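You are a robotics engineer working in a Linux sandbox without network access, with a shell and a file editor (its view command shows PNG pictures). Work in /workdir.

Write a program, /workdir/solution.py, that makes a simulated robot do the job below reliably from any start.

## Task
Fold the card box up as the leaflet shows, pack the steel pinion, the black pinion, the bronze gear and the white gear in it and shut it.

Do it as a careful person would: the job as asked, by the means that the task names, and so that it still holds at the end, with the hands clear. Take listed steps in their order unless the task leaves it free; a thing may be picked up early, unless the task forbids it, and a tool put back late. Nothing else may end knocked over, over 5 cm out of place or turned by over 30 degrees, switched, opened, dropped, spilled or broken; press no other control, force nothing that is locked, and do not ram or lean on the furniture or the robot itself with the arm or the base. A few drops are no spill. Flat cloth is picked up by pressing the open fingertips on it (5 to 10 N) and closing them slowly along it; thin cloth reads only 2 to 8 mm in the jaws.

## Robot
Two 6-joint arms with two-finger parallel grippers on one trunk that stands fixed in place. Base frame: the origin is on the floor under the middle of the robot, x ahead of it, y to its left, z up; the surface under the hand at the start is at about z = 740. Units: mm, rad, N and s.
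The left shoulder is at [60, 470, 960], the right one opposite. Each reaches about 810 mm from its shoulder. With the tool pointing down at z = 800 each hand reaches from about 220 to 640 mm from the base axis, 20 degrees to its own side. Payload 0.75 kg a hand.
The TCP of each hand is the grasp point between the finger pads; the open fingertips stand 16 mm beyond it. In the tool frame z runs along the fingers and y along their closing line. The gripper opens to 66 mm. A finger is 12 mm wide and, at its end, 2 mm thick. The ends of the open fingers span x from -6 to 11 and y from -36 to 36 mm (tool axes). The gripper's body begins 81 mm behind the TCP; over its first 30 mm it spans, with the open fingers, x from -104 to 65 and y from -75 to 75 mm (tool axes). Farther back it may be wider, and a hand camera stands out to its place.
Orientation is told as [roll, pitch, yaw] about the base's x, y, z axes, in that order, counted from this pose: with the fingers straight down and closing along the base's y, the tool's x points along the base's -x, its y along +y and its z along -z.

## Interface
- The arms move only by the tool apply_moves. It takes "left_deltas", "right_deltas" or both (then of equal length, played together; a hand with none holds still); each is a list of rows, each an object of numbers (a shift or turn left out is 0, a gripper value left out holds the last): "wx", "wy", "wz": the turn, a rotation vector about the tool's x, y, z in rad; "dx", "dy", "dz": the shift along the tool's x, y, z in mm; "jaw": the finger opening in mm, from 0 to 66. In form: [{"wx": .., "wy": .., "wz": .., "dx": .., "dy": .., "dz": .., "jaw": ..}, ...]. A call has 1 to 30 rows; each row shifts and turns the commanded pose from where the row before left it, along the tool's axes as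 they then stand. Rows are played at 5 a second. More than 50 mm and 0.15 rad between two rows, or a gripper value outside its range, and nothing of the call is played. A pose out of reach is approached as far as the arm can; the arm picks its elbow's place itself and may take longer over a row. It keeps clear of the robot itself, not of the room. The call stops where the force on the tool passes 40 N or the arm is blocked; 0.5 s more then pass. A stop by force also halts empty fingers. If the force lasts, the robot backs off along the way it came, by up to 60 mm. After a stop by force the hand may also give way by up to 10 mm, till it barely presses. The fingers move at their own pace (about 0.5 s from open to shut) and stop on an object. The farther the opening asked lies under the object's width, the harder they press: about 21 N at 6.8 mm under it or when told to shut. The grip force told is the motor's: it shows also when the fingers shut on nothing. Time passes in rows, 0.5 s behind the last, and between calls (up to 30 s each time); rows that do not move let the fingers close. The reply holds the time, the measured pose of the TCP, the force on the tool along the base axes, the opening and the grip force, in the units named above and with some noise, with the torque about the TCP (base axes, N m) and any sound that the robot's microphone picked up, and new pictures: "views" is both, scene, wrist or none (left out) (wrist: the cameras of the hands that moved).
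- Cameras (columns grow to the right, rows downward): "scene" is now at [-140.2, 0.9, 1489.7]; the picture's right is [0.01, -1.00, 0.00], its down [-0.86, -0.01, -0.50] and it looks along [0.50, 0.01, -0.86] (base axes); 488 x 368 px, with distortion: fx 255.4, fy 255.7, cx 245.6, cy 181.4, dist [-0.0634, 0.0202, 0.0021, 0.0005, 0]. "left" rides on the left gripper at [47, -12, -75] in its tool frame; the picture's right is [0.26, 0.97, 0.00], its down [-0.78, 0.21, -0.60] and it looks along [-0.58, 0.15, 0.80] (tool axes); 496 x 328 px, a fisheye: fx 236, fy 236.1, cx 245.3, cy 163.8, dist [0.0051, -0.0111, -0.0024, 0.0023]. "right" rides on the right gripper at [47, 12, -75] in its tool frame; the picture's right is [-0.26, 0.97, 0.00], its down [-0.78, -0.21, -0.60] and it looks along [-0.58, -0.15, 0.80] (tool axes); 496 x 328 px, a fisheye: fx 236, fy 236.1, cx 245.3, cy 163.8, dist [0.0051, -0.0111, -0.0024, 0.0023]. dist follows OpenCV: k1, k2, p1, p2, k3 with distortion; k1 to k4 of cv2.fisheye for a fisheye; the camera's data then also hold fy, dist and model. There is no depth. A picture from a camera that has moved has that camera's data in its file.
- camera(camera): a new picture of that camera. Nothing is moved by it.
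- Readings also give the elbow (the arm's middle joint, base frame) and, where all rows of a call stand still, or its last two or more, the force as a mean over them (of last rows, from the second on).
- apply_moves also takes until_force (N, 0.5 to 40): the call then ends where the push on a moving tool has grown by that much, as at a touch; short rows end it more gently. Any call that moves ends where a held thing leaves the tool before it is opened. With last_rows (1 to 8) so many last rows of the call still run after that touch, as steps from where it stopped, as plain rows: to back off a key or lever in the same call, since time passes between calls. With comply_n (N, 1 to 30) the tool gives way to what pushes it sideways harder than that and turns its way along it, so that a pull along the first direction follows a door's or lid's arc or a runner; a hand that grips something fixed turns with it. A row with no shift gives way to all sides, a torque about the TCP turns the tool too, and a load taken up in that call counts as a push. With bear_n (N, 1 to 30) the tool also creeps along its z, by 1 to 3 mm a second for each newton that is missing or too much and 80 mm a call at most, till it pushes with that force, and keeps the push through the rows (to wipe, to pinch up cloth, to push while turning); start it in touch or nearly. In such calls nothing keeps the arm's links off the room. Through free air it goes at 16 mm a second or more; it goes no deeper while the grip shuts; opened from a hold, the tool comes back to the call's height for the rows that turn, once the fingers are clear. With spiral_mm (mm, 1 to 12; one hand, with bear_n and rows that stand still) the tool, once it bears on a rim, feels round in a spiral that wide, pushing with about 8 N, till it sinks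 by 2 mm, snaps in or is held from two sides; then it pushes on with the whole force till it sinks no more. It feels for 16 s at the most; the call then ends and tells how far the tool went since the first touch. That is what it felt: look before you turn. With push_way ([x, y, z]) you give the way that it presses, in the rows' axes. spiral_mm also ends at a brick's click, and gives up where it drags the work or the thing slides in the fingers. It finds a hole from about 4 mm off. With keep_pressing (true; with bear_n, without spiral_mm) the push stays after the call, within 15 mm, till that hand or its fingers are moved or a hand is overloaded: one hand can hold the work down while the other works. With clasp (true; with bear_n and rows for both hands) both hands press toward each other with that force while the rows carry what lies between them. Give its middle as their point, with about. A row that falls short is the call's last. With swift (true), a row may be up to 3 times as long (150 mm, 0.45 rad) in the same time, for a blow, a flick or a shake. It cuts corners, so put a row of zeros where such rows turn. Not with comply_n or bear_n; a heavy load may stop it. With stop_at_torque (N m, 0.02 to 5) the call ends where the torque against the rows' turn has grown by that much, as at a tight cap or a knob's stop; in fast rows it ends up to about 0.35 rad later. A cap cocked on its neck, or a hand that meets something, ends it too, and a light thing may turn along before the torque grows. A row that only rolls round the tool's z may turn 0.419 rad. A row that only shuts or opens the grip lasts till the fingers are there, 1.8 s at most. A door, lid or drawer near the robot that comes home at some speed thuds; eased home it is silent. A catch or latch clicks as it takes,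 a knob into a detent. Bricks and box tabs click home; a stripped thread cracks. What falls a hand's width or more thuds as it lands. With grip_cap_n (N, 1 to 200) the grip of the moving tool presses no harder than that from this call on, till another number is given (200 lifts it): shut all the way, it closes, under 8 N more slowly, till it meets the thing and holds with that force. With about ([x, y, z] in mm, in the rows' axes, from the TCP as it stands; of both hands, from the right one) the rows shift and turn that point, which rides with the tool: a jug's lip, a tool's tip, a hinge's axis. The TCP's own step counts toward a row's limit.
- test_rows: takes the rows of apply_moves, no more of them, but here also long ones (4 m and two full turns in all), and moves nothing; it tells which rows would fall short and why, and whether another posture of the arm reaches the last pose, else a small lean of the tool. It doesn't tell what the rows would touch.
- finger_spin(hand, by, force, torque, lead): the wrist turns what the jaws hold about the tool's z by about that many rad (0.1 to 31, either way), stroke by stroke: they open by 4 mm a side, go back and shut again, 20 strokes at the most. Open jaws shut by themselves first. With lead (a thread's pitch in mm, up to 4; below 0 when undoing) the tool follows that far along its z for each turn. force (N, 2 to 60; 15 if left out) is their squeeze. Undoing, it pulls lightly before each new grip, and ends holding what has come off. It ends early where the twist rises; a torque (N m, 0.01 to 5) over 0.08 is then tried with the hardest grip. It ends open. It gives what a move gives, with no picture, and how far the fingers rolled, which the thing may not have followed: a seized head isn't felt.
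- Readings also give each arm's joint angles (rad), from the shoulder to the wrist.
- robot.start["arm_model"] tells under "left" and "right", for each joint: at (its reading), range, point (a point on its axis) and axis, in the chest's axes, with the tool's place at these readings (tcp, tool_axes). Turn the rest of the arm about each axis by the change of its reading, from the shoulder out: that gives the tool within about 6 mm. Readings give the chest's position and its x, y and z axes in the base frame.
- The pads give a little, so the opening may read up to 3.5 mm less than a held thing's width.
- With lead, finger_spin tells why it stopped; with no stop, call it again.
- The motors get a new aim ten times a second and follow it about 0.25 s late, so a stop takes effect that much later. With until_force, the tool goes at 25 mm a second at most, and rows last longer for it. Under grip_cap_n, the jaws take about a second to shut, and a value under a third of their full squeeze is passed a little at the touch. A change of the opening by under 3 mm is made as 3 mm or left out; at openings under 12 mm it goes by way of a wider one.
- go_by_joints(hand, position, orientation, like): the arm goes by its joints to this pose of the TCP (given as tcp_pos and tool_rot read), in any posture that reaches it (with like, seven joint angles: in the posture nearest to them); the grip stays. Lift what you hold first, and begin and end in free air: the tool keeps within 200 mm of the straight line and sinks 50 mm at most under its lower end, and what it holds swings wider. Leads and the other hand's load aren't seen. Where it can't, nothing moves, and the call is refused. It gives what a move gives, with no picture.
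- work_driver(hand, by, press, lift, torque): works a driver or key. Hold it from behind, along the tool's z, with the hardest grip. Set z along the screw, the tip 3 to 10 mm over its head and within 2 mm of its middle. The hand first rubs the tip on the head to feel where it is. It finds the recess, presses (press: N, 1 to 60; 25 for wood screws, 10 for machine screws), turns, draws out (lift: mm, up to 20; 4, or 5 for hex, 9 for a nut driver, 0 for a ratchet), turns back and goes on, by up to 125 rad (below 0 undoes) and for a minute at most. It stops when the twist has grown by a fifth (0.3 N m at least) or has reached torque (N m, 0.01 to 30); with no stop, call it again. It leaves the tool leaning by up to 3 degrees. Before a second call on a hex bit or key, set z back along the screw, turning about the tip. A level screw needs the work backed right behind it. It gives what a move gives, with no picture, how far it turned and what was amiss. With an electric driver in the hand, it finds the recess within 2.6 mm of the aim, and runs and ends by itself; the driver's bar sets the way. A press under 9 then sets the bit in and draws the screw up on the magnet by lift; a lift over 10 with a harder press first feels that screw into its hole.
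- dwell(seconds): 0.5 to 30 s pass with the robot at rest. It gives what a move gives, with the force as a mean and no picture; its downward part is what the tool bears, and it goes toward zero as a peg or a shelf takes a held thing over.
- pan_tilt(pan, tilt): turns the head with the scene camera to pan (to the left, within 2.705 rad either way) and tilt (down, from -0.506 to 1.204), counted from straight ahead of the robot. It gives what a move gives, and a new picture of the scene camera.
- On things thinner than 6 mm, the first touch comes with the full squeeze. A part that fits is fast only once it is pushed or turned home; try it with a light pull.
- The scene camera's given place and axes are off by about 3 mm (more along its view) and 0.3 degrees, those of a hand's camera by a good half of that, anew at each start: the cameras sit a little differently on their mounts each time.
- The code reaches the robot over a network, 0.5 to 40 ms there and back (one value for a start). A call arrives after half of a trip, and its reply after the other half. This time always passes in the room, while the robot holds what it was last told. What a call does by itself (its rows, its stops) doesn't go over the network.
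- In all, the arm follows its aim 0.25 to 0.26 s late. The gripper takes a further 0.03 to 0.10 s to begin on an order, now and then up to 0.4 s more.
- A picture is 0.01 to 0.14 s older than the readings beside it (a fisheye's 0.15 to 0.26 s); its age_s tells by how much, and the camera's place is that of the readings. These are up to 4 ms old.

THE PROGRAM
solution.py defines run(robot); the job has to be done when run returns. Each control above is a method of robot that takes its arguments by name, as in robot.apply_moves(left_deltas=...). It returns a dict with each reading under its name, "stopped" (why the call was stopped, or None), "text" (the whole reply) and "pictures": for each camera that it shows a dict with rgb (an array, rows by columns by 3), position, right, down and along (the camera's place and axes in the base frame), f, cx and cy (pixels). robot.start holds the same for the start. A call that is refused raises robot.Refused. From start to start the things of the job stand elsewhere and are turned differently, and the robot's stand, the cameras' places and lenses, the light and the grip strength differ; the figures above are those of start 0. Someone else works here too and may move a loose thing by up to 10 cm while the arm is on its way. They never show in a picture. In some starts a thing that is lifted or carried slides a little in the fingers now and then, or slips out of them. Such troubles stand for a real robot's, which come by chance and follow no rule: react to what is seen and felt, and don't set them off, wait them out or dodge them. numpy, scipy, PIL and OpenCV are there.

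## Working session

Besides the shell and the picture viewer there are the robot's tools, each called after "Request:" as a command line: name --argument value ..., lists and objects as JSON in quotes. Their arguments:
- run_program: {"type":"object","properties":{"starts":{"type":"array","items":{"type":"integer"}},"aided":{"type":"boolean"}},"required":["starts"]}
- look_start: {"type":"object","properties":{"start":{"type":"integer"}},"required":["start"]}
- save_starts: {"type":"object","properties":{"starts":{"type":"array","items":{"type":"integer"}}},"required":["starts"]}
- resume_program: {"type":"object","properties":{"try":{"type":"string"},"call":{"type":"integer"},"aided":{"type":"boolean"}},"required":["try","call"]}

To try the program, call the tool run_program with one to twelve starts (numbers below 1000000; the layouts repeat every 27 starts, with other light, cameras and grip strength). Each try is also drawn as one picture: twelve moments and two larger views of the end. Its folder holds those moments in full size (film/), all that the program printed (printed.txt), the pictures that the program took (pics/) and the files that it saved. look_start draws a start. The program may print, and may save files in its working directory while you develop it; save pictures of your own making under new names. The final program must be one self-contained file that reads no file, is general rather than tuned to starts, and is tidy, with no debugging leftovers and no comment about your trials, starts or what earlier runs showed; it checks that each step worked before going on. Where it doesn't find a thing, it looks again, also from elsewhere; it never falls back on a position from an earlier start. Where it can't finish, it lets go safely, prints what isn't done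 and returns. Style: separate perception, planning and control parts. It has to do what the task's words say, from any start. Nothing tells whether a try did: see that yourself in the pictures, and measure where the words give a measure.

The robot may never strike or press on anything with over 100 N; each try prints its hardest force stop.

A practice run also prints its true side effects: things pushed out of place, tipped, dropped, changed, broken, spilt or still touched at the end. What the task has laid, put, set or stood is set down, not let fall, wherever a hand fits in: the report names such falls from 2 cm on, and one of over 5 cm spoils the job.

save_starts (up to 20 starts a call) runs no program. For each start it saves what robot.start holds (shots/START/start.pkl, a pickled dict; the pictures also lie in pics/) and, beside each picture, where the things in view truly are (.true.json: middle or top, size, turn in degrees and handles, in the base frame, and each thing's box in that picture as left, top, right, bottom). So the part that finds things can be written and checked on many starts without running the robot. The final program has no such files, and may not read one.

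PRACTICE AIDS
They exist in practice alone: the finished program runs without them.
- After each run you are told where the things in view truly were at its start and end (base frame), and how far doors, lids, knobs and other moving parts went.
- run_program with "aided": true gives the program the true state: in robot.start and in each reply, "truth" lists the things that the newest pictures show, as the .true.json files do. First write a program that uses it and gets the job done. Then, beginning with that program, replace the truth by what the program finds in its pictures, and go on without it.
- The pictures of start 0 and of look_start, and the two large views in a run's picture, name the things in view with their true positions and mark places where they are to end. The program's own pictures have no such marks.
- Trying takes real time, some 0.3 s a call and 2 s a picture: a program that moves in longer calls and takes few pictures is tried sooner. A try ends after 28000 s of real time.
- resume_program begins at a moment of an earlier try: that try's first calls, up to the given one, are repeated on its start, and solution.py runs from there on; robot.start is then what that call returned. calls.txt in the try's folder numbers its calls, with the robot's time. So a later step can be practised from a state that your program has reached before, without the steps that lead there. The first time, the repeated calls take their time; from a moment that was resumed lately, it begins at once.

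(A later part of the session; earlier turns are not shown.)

```bash
cd /workdir && ls src dev && cat src/a_geometry.py
```

```text
dev:
base0.py
dbg.py
design.py
dry.py
e1.py
e2.py
e3.py
e4.py
e5.py
e6.py
e7.py
kin.py
p1.py

src:
a_geometry.py
c_control.py
d_plan.py
"""Fold a die-cut mailer box, pack four gears in it and shut it.

Parts: geometry (arm, camera and box models), perception, control, plan.
Units are mm and rad; crease angles and tool leans are given in degrees.
"""
import cv2
import numpy as np
from scipy.ndimage import map_coordinates
from scipy.optimize import least_squares
from scipy.spatial.transform import Rotation

# ----------------------------------------------------------------------------
# Geometry
# ----------------------------------------------------------------------------
HANDS = ("left", "right")
TABLE = 740.0
CARD = 2.9
TIP, TIP_X = 16.0, 4.5
EX, EY, EZ = np.eye(3)
TOOL_DOWN = np.diag([-1.0, 1.0, -1.0])
FLANGE = np.array([[0.0, 0, 1], [0, 1, 0], [-1, 0, 0]])


def vec(*values):
    return np.array(values, float)


def unit(v):
    v = np.asarray(v, float)
    return v / np.linalg.norm(v, axis=-1, keepdims=True)


def turn(rotvec):
    return cv2.Rodrigues(np.asarray(rotvec, float))[0]


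def rotvec_of(matrix):
    return Rotation.from_matrix(matrix).as_rotvec()


def frame(rotation=np.eye(3), position=(0, 0, 0)):
    pose = np.eye(4)
    pose[:3, :3], pose[:3, 3] = rotation, position
    return pose


def apply(pose, points):
    return np.asarray(points, float) @ pose[:3, :3].T + pose[:3, 3]


def table_frame(x, y, yaw):
    return frame(turn(EZ * yaw), (x, y, TABLE))


def blend(a, b, share):
    swing = rotvec_of(a[:3, :3].T @ b[:3, :3])
    return frame(a[:3, :3] @ turn(swing * share), a[:3, 3] + share * (b[:3, 3] - a[:3, 3]))


def distance(a, b):
    """Shift and turn between two poses."""
    return (np.linalg.norm(a[:3, 3] - b[:3, 3]),
            np.linalg.norm(rotvec_of(a[:3, :3].T @ b[:3, :3])))


def side_of(hand):
    return 1.0 if hand == "left" else -1.0


def shoulder(hand):
    return vec(60, 470 * side_of(hand), 960)


def forward(hand, q):
    """Tool pose for the six joint angles."""
    sign = -side_of(hand)
    r = turn(EZ * sign * q[0]) @ turn(EY * q[1])
    p = shoulder(hand) + r @ vec(59.5, 0, 300)
    r = r @ turn(EY * (q[2] - np.pi / 2))
    p = p + 300 * r[:, 0]
    r = r @ turn(EX * sign * q[3]) @ turn(EY * q[4]) @ turn(EX * sign * q[5])
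    return frame(r @ FLANGE, p + 200 * r[:, 0])


def jacobian(hand, q, point):
    """How a point of the tool (tool axes) moves with each joint, in mm per rad."""
    here = apply(forward(hand, q), point)
    return np.array([apply(forward(hand, q + 1e-4 * e), point) - here for e in np.eye(6)]) / 1e-4


def inverse(hand, pose):
    """Joint angles (elbow up) for a tool pose; the arm is stretched if it is too far."""
    sign = -side_of(hand)
    wrist = pose[:3, 3] - 200 * pose[:3, 2] - shoulder(hand)
    azimuth, out = np.arctan2(wrist[1], wrist[0]), np.hypot(wrist[0], wrist[1])
    upper, span = np.hypot(59.5, 300), np.linalg.norm(wrist)
    bend = np.arccos(min(1.0, (upper ** 2 + span ** 2 - 300 ** 2) / (2 * upper * span)))
    rise = np.arctan2(wrist[2], out) + bend
    fore = np.arctan2(wrist[2] - upper * np.sin(rise), out - upper * np.cos(rise))
    q1 = np.arctan2(300, 59.5) - rise
    m = (turn(EZ * azimuth) @ turn(-EY * fore)).T @ pose[:3, :3] @ FLANGE.T
    return vec(sign * azimuth, q1, np.pi / 2 - fore - q1, sign * np.arctan2(m[1, 0], -m[2, 0]),
               np.arccos(np.clip(m[0, 0], -1, 1)), sign * np.arctan2(m[0, 1], m[0, 2]))


def read_pose(reply, hand):
    rotation = Rotation.from_euler("xyz", reply[hand + "_tool_rot"]).as_matrix()
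    return frame(rotation @ TOOL_DOWN, reply[hand + "_tcp_pos"])


def attitude(heading, lean_x=0.0, lean_y=0.0):
    """Tool axes: fingers down, the hand camera looking toward `heading` (0 is +x), then
    leant so that the fingers point toward +x by lean_x and toward +y by lean_y (degrees)."""
    lean = np.radians(vec(lean_y, -lean_x, 0))
    return turn(lean) @ turn(EZ * np.radians(heading)) @ TOOL_DOWN


def tip_pose(point, rotation, across=0.0):
    """Tool pose that puts the middle between the fingertips, or a place `across` it along
    the closing line, at a point."""
    return frame(rotation, np.asarray(point, float) - rotation @ vec(TIP_X, across, TIP))


class Camera:
    """A picture with its lens model and its pose in the base frame."""

    def __init__(self, data):
        u, _, vt = np.linalg.svd(np.array([data["right"], data["down"], data["along"]], float).T)
        self.pose = frame(u @ vt, data["position"])
        self.focal = vec(data["f"], data.get("fy", data["f"]))
        self.centre = vec(data["cx"], data["cy"])
        self.dist = np.asarray(data.get("dist", np.zeros(5)), float)
        self.fisheye = data.get("model") == "fisheye"
        self.rgb = data["rgb"]

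    def _distort(self, ab):
        k, r2 = self.dist, (ab ** 2).sum(-1, keepdims=True)
        a, b = ab[..., :1], ab[..., 1:]
        skew = np.concatenate([2 * k[2] * a * b + k[3] * (r2 + 2 * a * a),
                               k[2] * (r2 + 2 * b * b) + 2 * k[3] * a * b], -1)
        return ab * (1 + r2 * (k[0] + r2 * (k[1] + r2 * k[4]))) + skew

    def _stretch(self, angle):
        k, a2 = self.dist, angle ** 2
        return 1 + a2 * (k[0] + a2 * (k[1] + a2 * (k[2] + a2 * k[3])))

    def project(self, points, pose=None):
        pose = self.pose if pose is None else pose
        local = (np.asarray(points, float) - pose[:3, 3]) @ pose[:3, :3]
        if self.fisheye:
            out = np.maximum(np.linalg.norm(local[..., :2], axis=-1, keepdims=True), 1e-9)
            angle = np.arctan2(out, local[..., 2:])
            flat = local[..., :2] / out * angle * self._stretch(np.minimum(angle, 1.5))
        else:
            flat = self._distort(np.clip(local[..., :2] / np.maximum(local[..., 2:], 1), -2, 2))
        return flat * self.focal + self.centre

    def rays(self, pixels):
        flat = (np.asarray(pixels, float) - self.centre) / self.focal
        if self.fisheye:
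            out = np.maximum(np.linalg.norm(flat, axis=-1, keepdims=True), 1e-9)
            angle = out
            for _ in range(6):
                angle = out / self._stretch(angle)
            local = np.concatenate([flat / out * np.sin(angle), np.cos(angle)], -1)
        else:
            ab = flat
            for _ in range(8):
                ab = ab + flat - self._distort(ab)
            local = unit(np.concatenate([ab, np.ones_like(ab[..., :1])], -1))
        return local @ self.pose[:3, :3].T

    def on_level(self, pixels, z):
        rays, eye = self.rays(pixels), self.pose[:3, 3]
        return eye + rays * (z - eye[2]) / np.minimum(rays[..., 2:], -1e-3)


def mirrored(half):
    return half + [(-x, y) for x, y in reversed(half)]


def blank_panels():
    """name: (parent, point on the crease, crease axis, outline) in the flat blank.

    The box frame lies on the table under the middle of the floor panel, with y toward the lid.
    """
    panels = {
        "floor": (None, None, None, mirrored([(81.5, 81.5), (81.5, -81.5)])),
        "front": ("floor", (0, -81.5), -EX, mirrored([(82.5, -81.5), (82.5, -134.7)])),
        "rim": ("front", (0, -134.7), -EX, mirrored([(78.7, -134.7), (78.7, -141.4)])),
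        "inner": ("rim", (0, -141.4), -EX, mirrored(
            [(78.5, -141.4), (76.3, -193), (61, -193), (60, -196), (29, -196), (28, -193)])),
        "back": ("floor", (0, 81.5), EX, mirrored([(81.5, 134.6), (81.5, 81.5)])),
        "lid": ("back", (0, 134.6), EX, mirrored([(77, 287.4), (77, 134.6)])),
        "flap": ("lid", (0, 287.4), EX, mirrored([(60.5, 330), (72, 287.4)])),
    }
    wing = [(77, 277.5), (121.3, 262), (121.3, 189), (117, 179), (112, 169), (106, 159),
            (100, 151.5), (93, 145.5), (86, 141), (77, 138.5)]
    ear = [(84.5, 78.2), (84.5, 137), (122.5, 137), (133, 118), (133, 78.2)]
    for name, s in (("far", 1), ("near", -1)):
        side = [(81.5 * s, 78.2), (135 * s, 78.2), (135 * s, -78.2), (81.5 * s, -78.2)]
        panels[name + " side"] = ("floor", (81.5 * s, 0), -s * EY, side)
        panels[name + " wing"] = ("lid", (77 * s, 0), -s * EY, [(s * x, y) for x, y in wing])
        for end, e in (("back", 1), ("front", -1)):
            panels[f"{name} {end} ear"] = (name + " side", (0, 78.2 * e), e * EX,
                                           [(s * x, e * y) for x, y in ear])
    return panels


PANELS = blank_panels()


class Box:
    """Where the box lies and how far each crease is folded."""

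    def __init__(self, place, angles=None):
        self.place = np.array(place, float)
        self.angles = {name: 0.0 for name in PANELS if name != "floor"}
        self.angles.update(angles or {})

    @property
    def pose(self):
        return table_frame(*self.place)

    def folded(self, angles):
        return Box(self.place, {**self.angles, **angles})

    def panel_frames(self):
        """For each panel, the map from the flat blank to the box frame."""
        frames = {"floor": np.eye(4)}
        for name, (parent, point, axis, _) in PANELS.items():
            if parent:
                pivot, r = vec(*point, CARD / 2), turn(axis * np.radians(self.angles[name]))
                frames[name] = frames[parent] @ frame(r, pivot - r @ pivot)
        return frames
```

```bash
cd /workdir && cat src/c_control.py
```

```text
# ----------------------------------------------------------------------------
# Control
# ----------------------------------------------------------------------------
# How far a joint's aim must lead it while the joint moves up or down (rad).
LEAD_UP = vec(3.0, 11.5, 11.0, 4.0, 4.5, 4.0) / 1000
LEAD_DOWN = -vec(3.5, 27.5, 8.0, 4.0, 7.0, 4.0) / 1000
STIFFNESS = vec(160, 300, 400, 85, 100, 80)  # N m per rad
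OPEN = 66.0


class Failure(Exception):
    """A step could not be done."""


class Step:
    """A point of a path: true tool pose, finger opening and the force to press with."""

    def __init__(self, pose=None, jaw=None, push=None):
        self.pose, self.jaw, self.push = pose, jaw, push


class Arm:
    """One arm: its readings, its calibration and the pose that it is commanded to."""

    def __init__(self, hand, reply):
        self.hand = hand
        self.zero = np.zeros(6)
        self.mount = np.eye(4)
        self.read(reply)
        self.aim = read_pose(reply, hand)
        self.goal = self.q.copy()
        self.lead = np.zeros(6)
        self.jaw = OPEN
        self.push = np.zeros(3)

    def read(self, reply):
        self.q = inverse(self.hand, read_pose(reply, self.hand))
        self.opening = reply[self.hand + "_opening"]
        self.force = np.array(reply[self.hand + "_ft_force"])

    @property
    def pose(self):
        return forward(self.hand, self.q + self.zero)

    @property
    def target(self):
        return forward(self.hand, self.goal + self.zero)

    def joints_for(self, pose):
        q = inverse(self.hand, pose) - self.zero
        if q[2] < 0.27 or q[1] > 1.2 or not 0.1 < q[4] < 2.17 or max(abs(q[3]), abs(q[5])) > 3.02:
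            raise Failure(f"the {self.hand} arm cannot reach {np.round(pose[:3, 3])}")
        return q

    def aim_for(self, q, push):
        """The command that brings the joints to q against their friction and presses there."""
        step = q - self.goal
        full = np.where(step > 0, LEAD_UP, LEAD_DOWN)
        self.lead += (full - self.lead) * np.minimum(1, np.abs(step) / 0.003)
        self.goal, self.push = q, push
        return forward(self.hand, q + self.lead + self.strain())

    def strain(self):
        if not self.push.any():
            return np.zeros(6)
        return jacobian(self.hand, self.goal, EZ * TIP) @ self.push / 1000 / STIFFNESS

    def row_to(self, aim, jaw):
        step = np.linalg.inv(self.aim) @ aim
        self.aim, self.jaw = aim, jaw
        values = [*step[:3, 3], *rotvec_of(step[:3, :3]), jaw]
        return dict(zip(("dx", "dy", "dz", "wx", "wy", "wz", "jaw"), map(float, values)))

    def resync(self):
        """Take the command to be where the joints' readings and their friction put it."""
        self.goal = self.q.copy()
        self.aim = forward(self.hand, self.q + self.lead + self.strain())

    def halt(self):
        """After a stop the robot commands the pose that it reads."""
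        self.lead, self.push = np.zeros(6), np.zeros(3)
        self.resync()


class Rig:
    """Moves both arms along paths of true tool poses and takes pictures."""

    def __init__(self, robot):
        self.robot = robot
        self.reply = robot.start
        self.arms = {hand: Arm(hand, robot.start) for hand in HANDS}

    def take(self, reply):
        self.reply = reply
        for arm in self.arms.values():
            arm.read(reply)

    def play(self, paths, speed=150.0, rest=0, together=False, **options):
        """Run {hand: [pose or Step, ...]}; True if nothing stopped the arms.

        With `together` the hands reach each of their steps at the same time.
        """
        legs = {hand: self._legs(hand, path, speed) for hand, path in paths.items()}
        if together:
            counts = np.max([[leg[2] for leg in way] for way in legs.values()], 0)
            legs = {hand: [(a, b, n) for (a, b, _), n in zip(way, counts)] for hand, way in legs.items()}
        tracks = {hand: self._track(hand, way) for hand, way in legs.items()}
        count = max(map(len, tracks.values())) + rest
        for track in tracks.values():
            track += track[-1:] * (count - len(track))
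        rows = {hand: [] for hand in paths}
        for k in range(count):
            moves = {}
            for hand, track in tracks.items():
                arm, (q, jaw, push) = self.arms[hand], track[k]
                moves[hand] = (arm.aim, arm.aim_for(q, push), jaw)
            parts = int(np.max([np.divide(distance(a, b), (48, 0.145))
                                for a, b, _ in moves.values()])) + 1
            for hand, (a, b, jaw) in moves.items():
                rows[hand] += [self.arms[hand].row_to(blend(a, b, (i + 1) / parts), jaw)
                               for i in range(parts)]
            if max(map(len, rows.values())) > 26 or k == count - 1:
                if not self._send(rows, options):
                    return False
                rows = {hand: [] for hand in paths}
        return True

    def _legs(self, hand, path, speed):
        """A path as (from, to, number of rows), with what its steps leave out filled in."""
        arm = self.arms[hand]
        legs, last = [], Step(arm.target, arm.jaw, arm.push)
        for step in path:
            step = step if isinstance(step, Step) else Step(step)
            step = Step(last.pose if step.pose is None else step.pose,
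                        last.jaw if step.jaw is None else step.jaw,
                        last.push if step.push is None else np.asarray(step.push, float))
            shift, swing = distance(last.pose, step.pose)
            size = max(shift, swing * 280, 2 * np.linalg.norm(step.push - last.push))
            legs.append((last, step, max(1, int(np.ceil(size * 5 / speed - 0.01)))))
            last = step
        return legs

    def _track(self, hand, legs):
        """Rows of (joints, jaw, push) along straight lines."""
        return [(self.arms[hand].joints_for(blend(a.pose, b.pose, share)),
                 a.jaw + share * (b.jaw - a.jaw), a.push + share * (b.push - a.push))
                for a, b, count in legs for share in np.arange(1, count + 1) / count]

    def _send(self, rows, options):
        self.take(self.robot.apply_moves(**{h + "_deltas": r for h, r in rows.items()}, **options))
        for hand in rows:
            if self.reply["stopped"]:
                self.arms[hand].halt()
            elif f"{hand} hand out of reach" in self.reply["text"]:
                self.arms[hand].resync()
        return not self.reply["stopped"] and "out of reach" not in self.reply["text"]

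    def go(self, paths, speed=200.0, within=None):
        """Move through free air, then correct until the tools are within so many mm."""
        clear = self.play(paths, speed, rest=1 if within else 0)
        goals = {hand: self.arms[hand].target for hand in paths}
        for attempt in range(4 if within and clear else 0):
            off = {}
            for hand, goal in goals.items():
                arm = self.arms[hand]
                if np.linalg.norm(apply(arm.pose, EZ * TIP) - apply(goal, EZ * TIP)) > within:
                    arm.resync()
                    off[hand] = [goal]
            if not off:
                break
            self.play(off, speed, rest=1)
        return clear

    def touch(self, paths, force=6.0):
        """End the paths just over a surface and settle the fingertips on it."""
        self.play({hand: path + [Step(push=-force * EZ)] for hand, path in paths.items()}, 60, rest=1)
        for hand in paths:
            self.arms[hand].goal = self.arms[hand].q.copy()

    def wait(self, seconds):
        self.take(self.robot.dwell(seconds=seconds))

    def picture(self, name):
        camera = Camera(self.robot.camera(camera=name)["pictures"][name])
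        camera.name = name
        if name in self.arms:
            arm = self.arms[name]
            camera.q = arm.q.copy()
            camera.in_tool = np.linalg.inv(forward(name, arm.q)) @ camera.pose
            camera.pose = arm.pose @ arm.mount @ camera.in_tool
        return camera
```

```bash
cd /workdir && cat src/d_plan.py
```

```text
# ----------------------------------------------------------------------------
# Planning: tool paths in the box frame
# ----------------------------------------------------------------------------
SIDES = {"near": -1, "far": 1}
FREE = np.zeros(3)
EAR_LEAN = {"near": 8, "far": 5}


def at(box, point, rotation, finger=None, jaw=None, push=None):
    """A step with the fingertips' middle, or the tip on the side `finger`, at a point."""
    across = 0.0 if finger is None else np.sign(rotation[:, 1] @ finger) * jaw / 2
    force = None if push is None else box.pose[:3, :3] @ np.asarray(push, float)
    return Step(box.pose @ tip_pose(point, rotation, across), jaw, force)


def swung(out, degrees):
    """Direction of a panel that lay along `out` and is raised, and the way that it moves."""
    a = np.radians(degrees)
    return out * np.cos(a) + EZ * np.sin(a), EZ * np.cos(a) - out * np.sin(a)


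def leaning(hand, lean, lean_x=0.0):
    """Fingers closing along x and pointing away from the hand's own side, its bulk outward."""
    s = side_of(hand)
    return attitude(90 * s, lean_x, -lean * s)


class Folder:
    def __init__(self, rig):
        self.rig = rig
        self.box = None

    def tip(self, hand, finger=None):
        arm = self.rig.arms[hand]
        pose = np.linalg.inv(self.box.pose) @ arm.pose
        across = 0.0 if finger is None else np.sign(pose[:3, 1] @ finger) * arm.jaw / 2
        return apply(pose, (TIP_X, across, TIP))

    def hold(self, hand, x, y, rotation, force, high=70):
        rig, box = self.rig, self.box
        rig.go({hand: [at(box, (x, y, high), rotation, jaw=0), at(box, (x, y, 16), rotation)]})
        rig.touch({hand: [at(box, (x, y, 7), rotation)]})
        rig.play({hand: [Step(push=-force * EZ)]}, 100)

    def release(self, hand, rise=80):
        arm = self.rig.arms[hand]
        lifted = frame(position=EZ * rise) @ arm.target
        self.rig.play({hand: [Step(push=FREE), lifted]}, 150)

    def drag(self, place, spots):
        """Slide the box to a place under the fingertips of both hands."""
        rig, start = self.rig, self.box
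        rotations = {hand: leaning(hand, 15, -10) for hand in spots}

        def over(box, hand, z):
            return tip_pose(apply(box.pose, (*spots[hand], z)), rotations[hand])

        rig.go({hand: [Step(over(start, hand, 90), 0), over(start, hand, 16)] for hand in spots})
        rig.touch({hand: [over(start, hand, 6)] for hand in spots}, 7)
        paths = {}
        for hand in spots:
            slip = rig.arms[hand].target @ np.linalg.inv(over(start, hand, 0))
            paths[hand] = []
            for share in np.arange(1, 7) / 6:
                box = Box(start.place + share * (place - start.place))
                way = over(box, hand, 0)[:3, 3] - over(start, hand, 0)[:3, 3]
                pull = 2.5 * way / max(np.linalg.norm(way), 5)
                paths[hand].append(Step(slip @ over(box, hand, 0), push=pull - 7 * EZ))
        rig.play(paths, 70, rest=1, together=True)
        rig.play({hand: [Step(push=FREE), frame(position=75 * EZ) @ rig.arms[hand].target] for hand in spots})
        self.box = Box(place, start.angles)

    def pry(self, hand, holder, hinge, out, width, rotation, upto, aside=FREE, room=3):
        """Raise a flat panel by friction on its edge until it keeps a gap, then set the
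        fingertip down in front of that gap. The holder's fingers rest on the floor."""
        rig, box = self.rig, self.box
        other = rig.arms[holder]

        def finger(point, push=None):
            return at(box, point, rotation, out, OPEN, push)

        def on_edge(rise, down=0.0):
            angle = np.degrees(np.arcsin(rise / width))
            along, way = swung(out, angle)
            return finger(hinge + (width - 1.5) * along, min(angle / 5, 5) * way - 13 * along - down * EZ)

        foot = hinge + (width + 6) * out
        rig.go({hand: [finger(foot + 70 * EZ), finger(foot + 15 * EZ)]}, within=2)
        rig.touch({hand: [finger(foot + 6 * EZ)]}, 10)
        way = box.pose[:3, :3] @ out
        rig.play({holder: [Step(frame(position=11 * way) @ other.target, push=4 * way - 7 * EZ)]}, 30, rest=1)
        other.goal = other.q.copy()
        hinge = self.tip(hand, out) - width * out
        rig.play({hand: [on_edge(0, 10)], holder: [Step(push=9 * way - 25 * EZ)]}, 50, rest=1)
        for rise in (2, 5, 9, 13, *np.arange(15, width - 3, 2.0)):
            rig.play({hand: [on_edge(rise)]}, 20)
            reach = self.tip(hand, out) - hinge
            if np.hypot(reach @ out, reach[2]) < width - 15:
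                raise Failure("the finger slipped off the edge")
            if reach[2] > width * np.sin(np.radians(upto)):
                break
        self.note("lifted", hand, out)
        rig.wait(6)
        top = self.tip(hand, out)
        hinge = top - np.sqrt(width ** 2 - reach[2] ** 2) * out - reach[2] * EZ
        foot = hinge + (width + room) * out
        rig.play({hand: [finger(top, FREE), finger(foot + reach[2] * EZ)], holder: [Step(push=-22 * EZ)]}, 60)
        other.goal = other.q.copy()
        rig.touch({hand: [finger(foot + aside + 9 * EZ), finger(foot + aside + 3 * EZ)]}, 5)
        return hinge + aside

    def fold_side(self, name, rotation):
        rig, out = self.rig, EX * SIDES[name]
        hinge = self.pry("right", "left", 81.5 * out - 12 * EY, out, 53.5, rotation, 18, -18 * EY)

        def finger(angle, radius, push=FREE, jaw=OPEN):
            return at(self.box, hinge + radius * swung(out, angle)[0], rotation, out, jaw, push)

        scoop = [finger(a, 52, min(a / 4, 5) * swung(out, a)[1] - 12 * swung(out, a)[0])
                 for a in (0, 1, 2, 3, 5, 8, 12, 16, 20, 25, 30)]
        rig.play({"right": scoop, "left": [Step(push=self.box.pose[:3, :3] @ out * 6 - 25 * EZ)]}, 40, rest=1)
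        self.note("scooped", "right", out)
        sweep = []
        for a in (*range(40, 141, 10), 148):
            along, way = swung(out, a)
            push = np.interp(a, (130, 148), (5, 16)) * way - np.interp(a, (30, 70), (12, 0)) * along
            sweep.append(finger(a - 2, np.interp(a, (30, 80), (52, 42)), push, np.interp(a, (50, 90), (OPEN, 26))))
        rig.play({"right": sweep, "left": [Step(push=-25 * EZ)]}, 70, rest=1)
        self.note("swept", "right", out)
        reach = self.tip("right", out) - hinge
        print("angle", np.degrees(np.arctan2(reach[2], reach @ out)) + 2, hinge)
        rig.wait(6)
        self.note("held", "right", out)
        back = [finger(a, 44, FREE, np.interp(a, (80, 125), (50, 26))) for a in (135, 120, 105, 90, 78)]
        rig.play({"right": back + [finger(82, 87, jaw=50)]}, 150)
        self.note("left", "right", out)

    def fold_ear(self, name, end, upto=146):
        rig, box, out = self.rig, self.box, EX * SIDES[name]
        hand = "left" if end > 0 else "right"
        hinge = 81.5 * out + 78.2 * end * EY + 1.5 * EZ
        lean = np.radians(EAR_LEAN[name])

        def grip(angle, jaw, high=30, force=0.0):
            up, inward = swung(out, np.interp(angle, (0, 45), (box.angles[name + " side"], 86)))

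            def toward(degrees):
                return end * EY * np.cos(np.radians(degrees)) + inward * np.sin(np.radians(degrees))

            along = toward(max(angle, 10))
            z = along * np.sin(lean) - up * np.cos(lean)
            x = (along * np.cos(lean) + up * np.sin(lean)) * SIDES[name]
            return at(box, hinge + high * up + 45 * toward(angle), np.array([x, np.cross(z, x), z]).T,
                      jaw=jaw, push=force * toward(angle + 90))

        start = box.angles[f"{name} {'back' if end > 0 else 'front'} ear"]
        rig.go({hand: [grip(start, 44, 90), grip(start, 44)]}, within=2)
        rig.play({hand: [Step(jaw=0)]}, rest=3)
        for a0, a1 in ((start, 45), (45, upto)):
            rig.play({hand: [grip(a, 0, force=4) for a in np.linspace(a0, a1, 9)[1:]]}, 150, rest=1)
        rig.wait(6)
        self.note("held", hand)
        rig.play({hand: [grip(a, 0) for a in np.linspace(upto, 88, 5)[1:]]}, 200)
        rig.play({hand: [grip(88, 24), grip(88, 24), grip(88, 24, 90)]}, 150)
        self.note("left", hand)

    def raise_front(self):
        rig, out = self.rig, -EY
        hinge = self.pry("right", "left", 138 * out, out, 55, attitude(15, -13, 10), 36, room=16)
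        hinge = hinge - 56.5 * out

        def finger(angle, radius, lean, jaw=40):
            return at(self.box, hinge + radius * swung(out, angle)[0], attitude(0, -10, lean), out, jaw, FREE)

        rig.play({"right": [finger(3, 128, 12, OPEN), finger(1.5, 126, 35)]}, 120)
        self.note("ready", "right", out)
        rig.play({"right": [finger(1, 106, 35), finger(5, 98, 35), finger(14, 92, 35), finger(25, 88, 35)]}, 40, rest=1)
        self.note("scooped", "right", out)
        rig.play({"right": [finger(a, 86, np.interp(a, (40, 100), (35, 24))) for a in range(35, 106, 10)]}, 80, rest=1)
        self.note("raised", "right", out)
        rig.wait(5)
        rig.play({"right": [finger(a, 86, 24) for a in (90, 75, 60)] + [finger(68, 135, 20)]}, 120)
        self.note("left", "right", out)

    def roll_front(self):
        rig, box = self.rig, self.box

        def fingers(front, bend, radius, lean, force, back=0.0):
            """The leading tip on the inner wall, the other finger behind the front wall."""
            wall = box.folded({"front": front, "rim": bend / 2, "inner": bend / 2}).panel_frames()["inner"]
            point = apply(wall, (0, -141.4 - radius, -back))
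            behind = np.interp(bend, (100, 130), (-110, -82))
            jaw = min(OPEN, (point[1] - behind) / np.cos(np.radians(lean))) if bend > 95 else OPEN
            return at(box, point, attitude(0, -5, lean), EY, jaw, force * wall[:3, 2] * (1, bend < 125, 1))

        rig.go({"right": [fingers(45, 15, 90, 22, 0, 15), fingers(45, 15, 27, 22, 0, 15)]})
        for poses in (((52, 23, 27, 22, 0), (70, 28, 27, 22, 3), (88, 32, 27, 24, 5), (92, 48, 27, 26, 8), (92, 62, 27, 26, 8)),
                      ((88, 76, 27, 26, 8), (83, 90, 27, 24, 8), (81, 104, 27, 22, 8)),
                      ((83, 118, 27, 21, 9), (87, 132, 27, 20, 9)),
                      ((90, 144, 30, 14, 12), (90, 154, 34, 8, 12)),
                      ((90, 164, 38, 3, 12), (90, 172, 41, 0, 12)),
                      ((90, 180, 44, 0, 12),)):
            rig.play({"right": [fingers(*pose) for pose in poses]}, 50, rest=1)
            self.note("rolled", "right", EY)
            if poses[0][1] == 118:
                rig.play({"left": [Step(push=FREE), at(box, (0, 45, 65), leaning("left", 26)),
                                   at(box, (0, 120, 100), leaning("left", 26))]})
        rig.play({"right": [Step(jaw=0)]}, 50, rest=3)
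        self.note("pinched", "right", EY)

    def note(self, *args):
        pass
```

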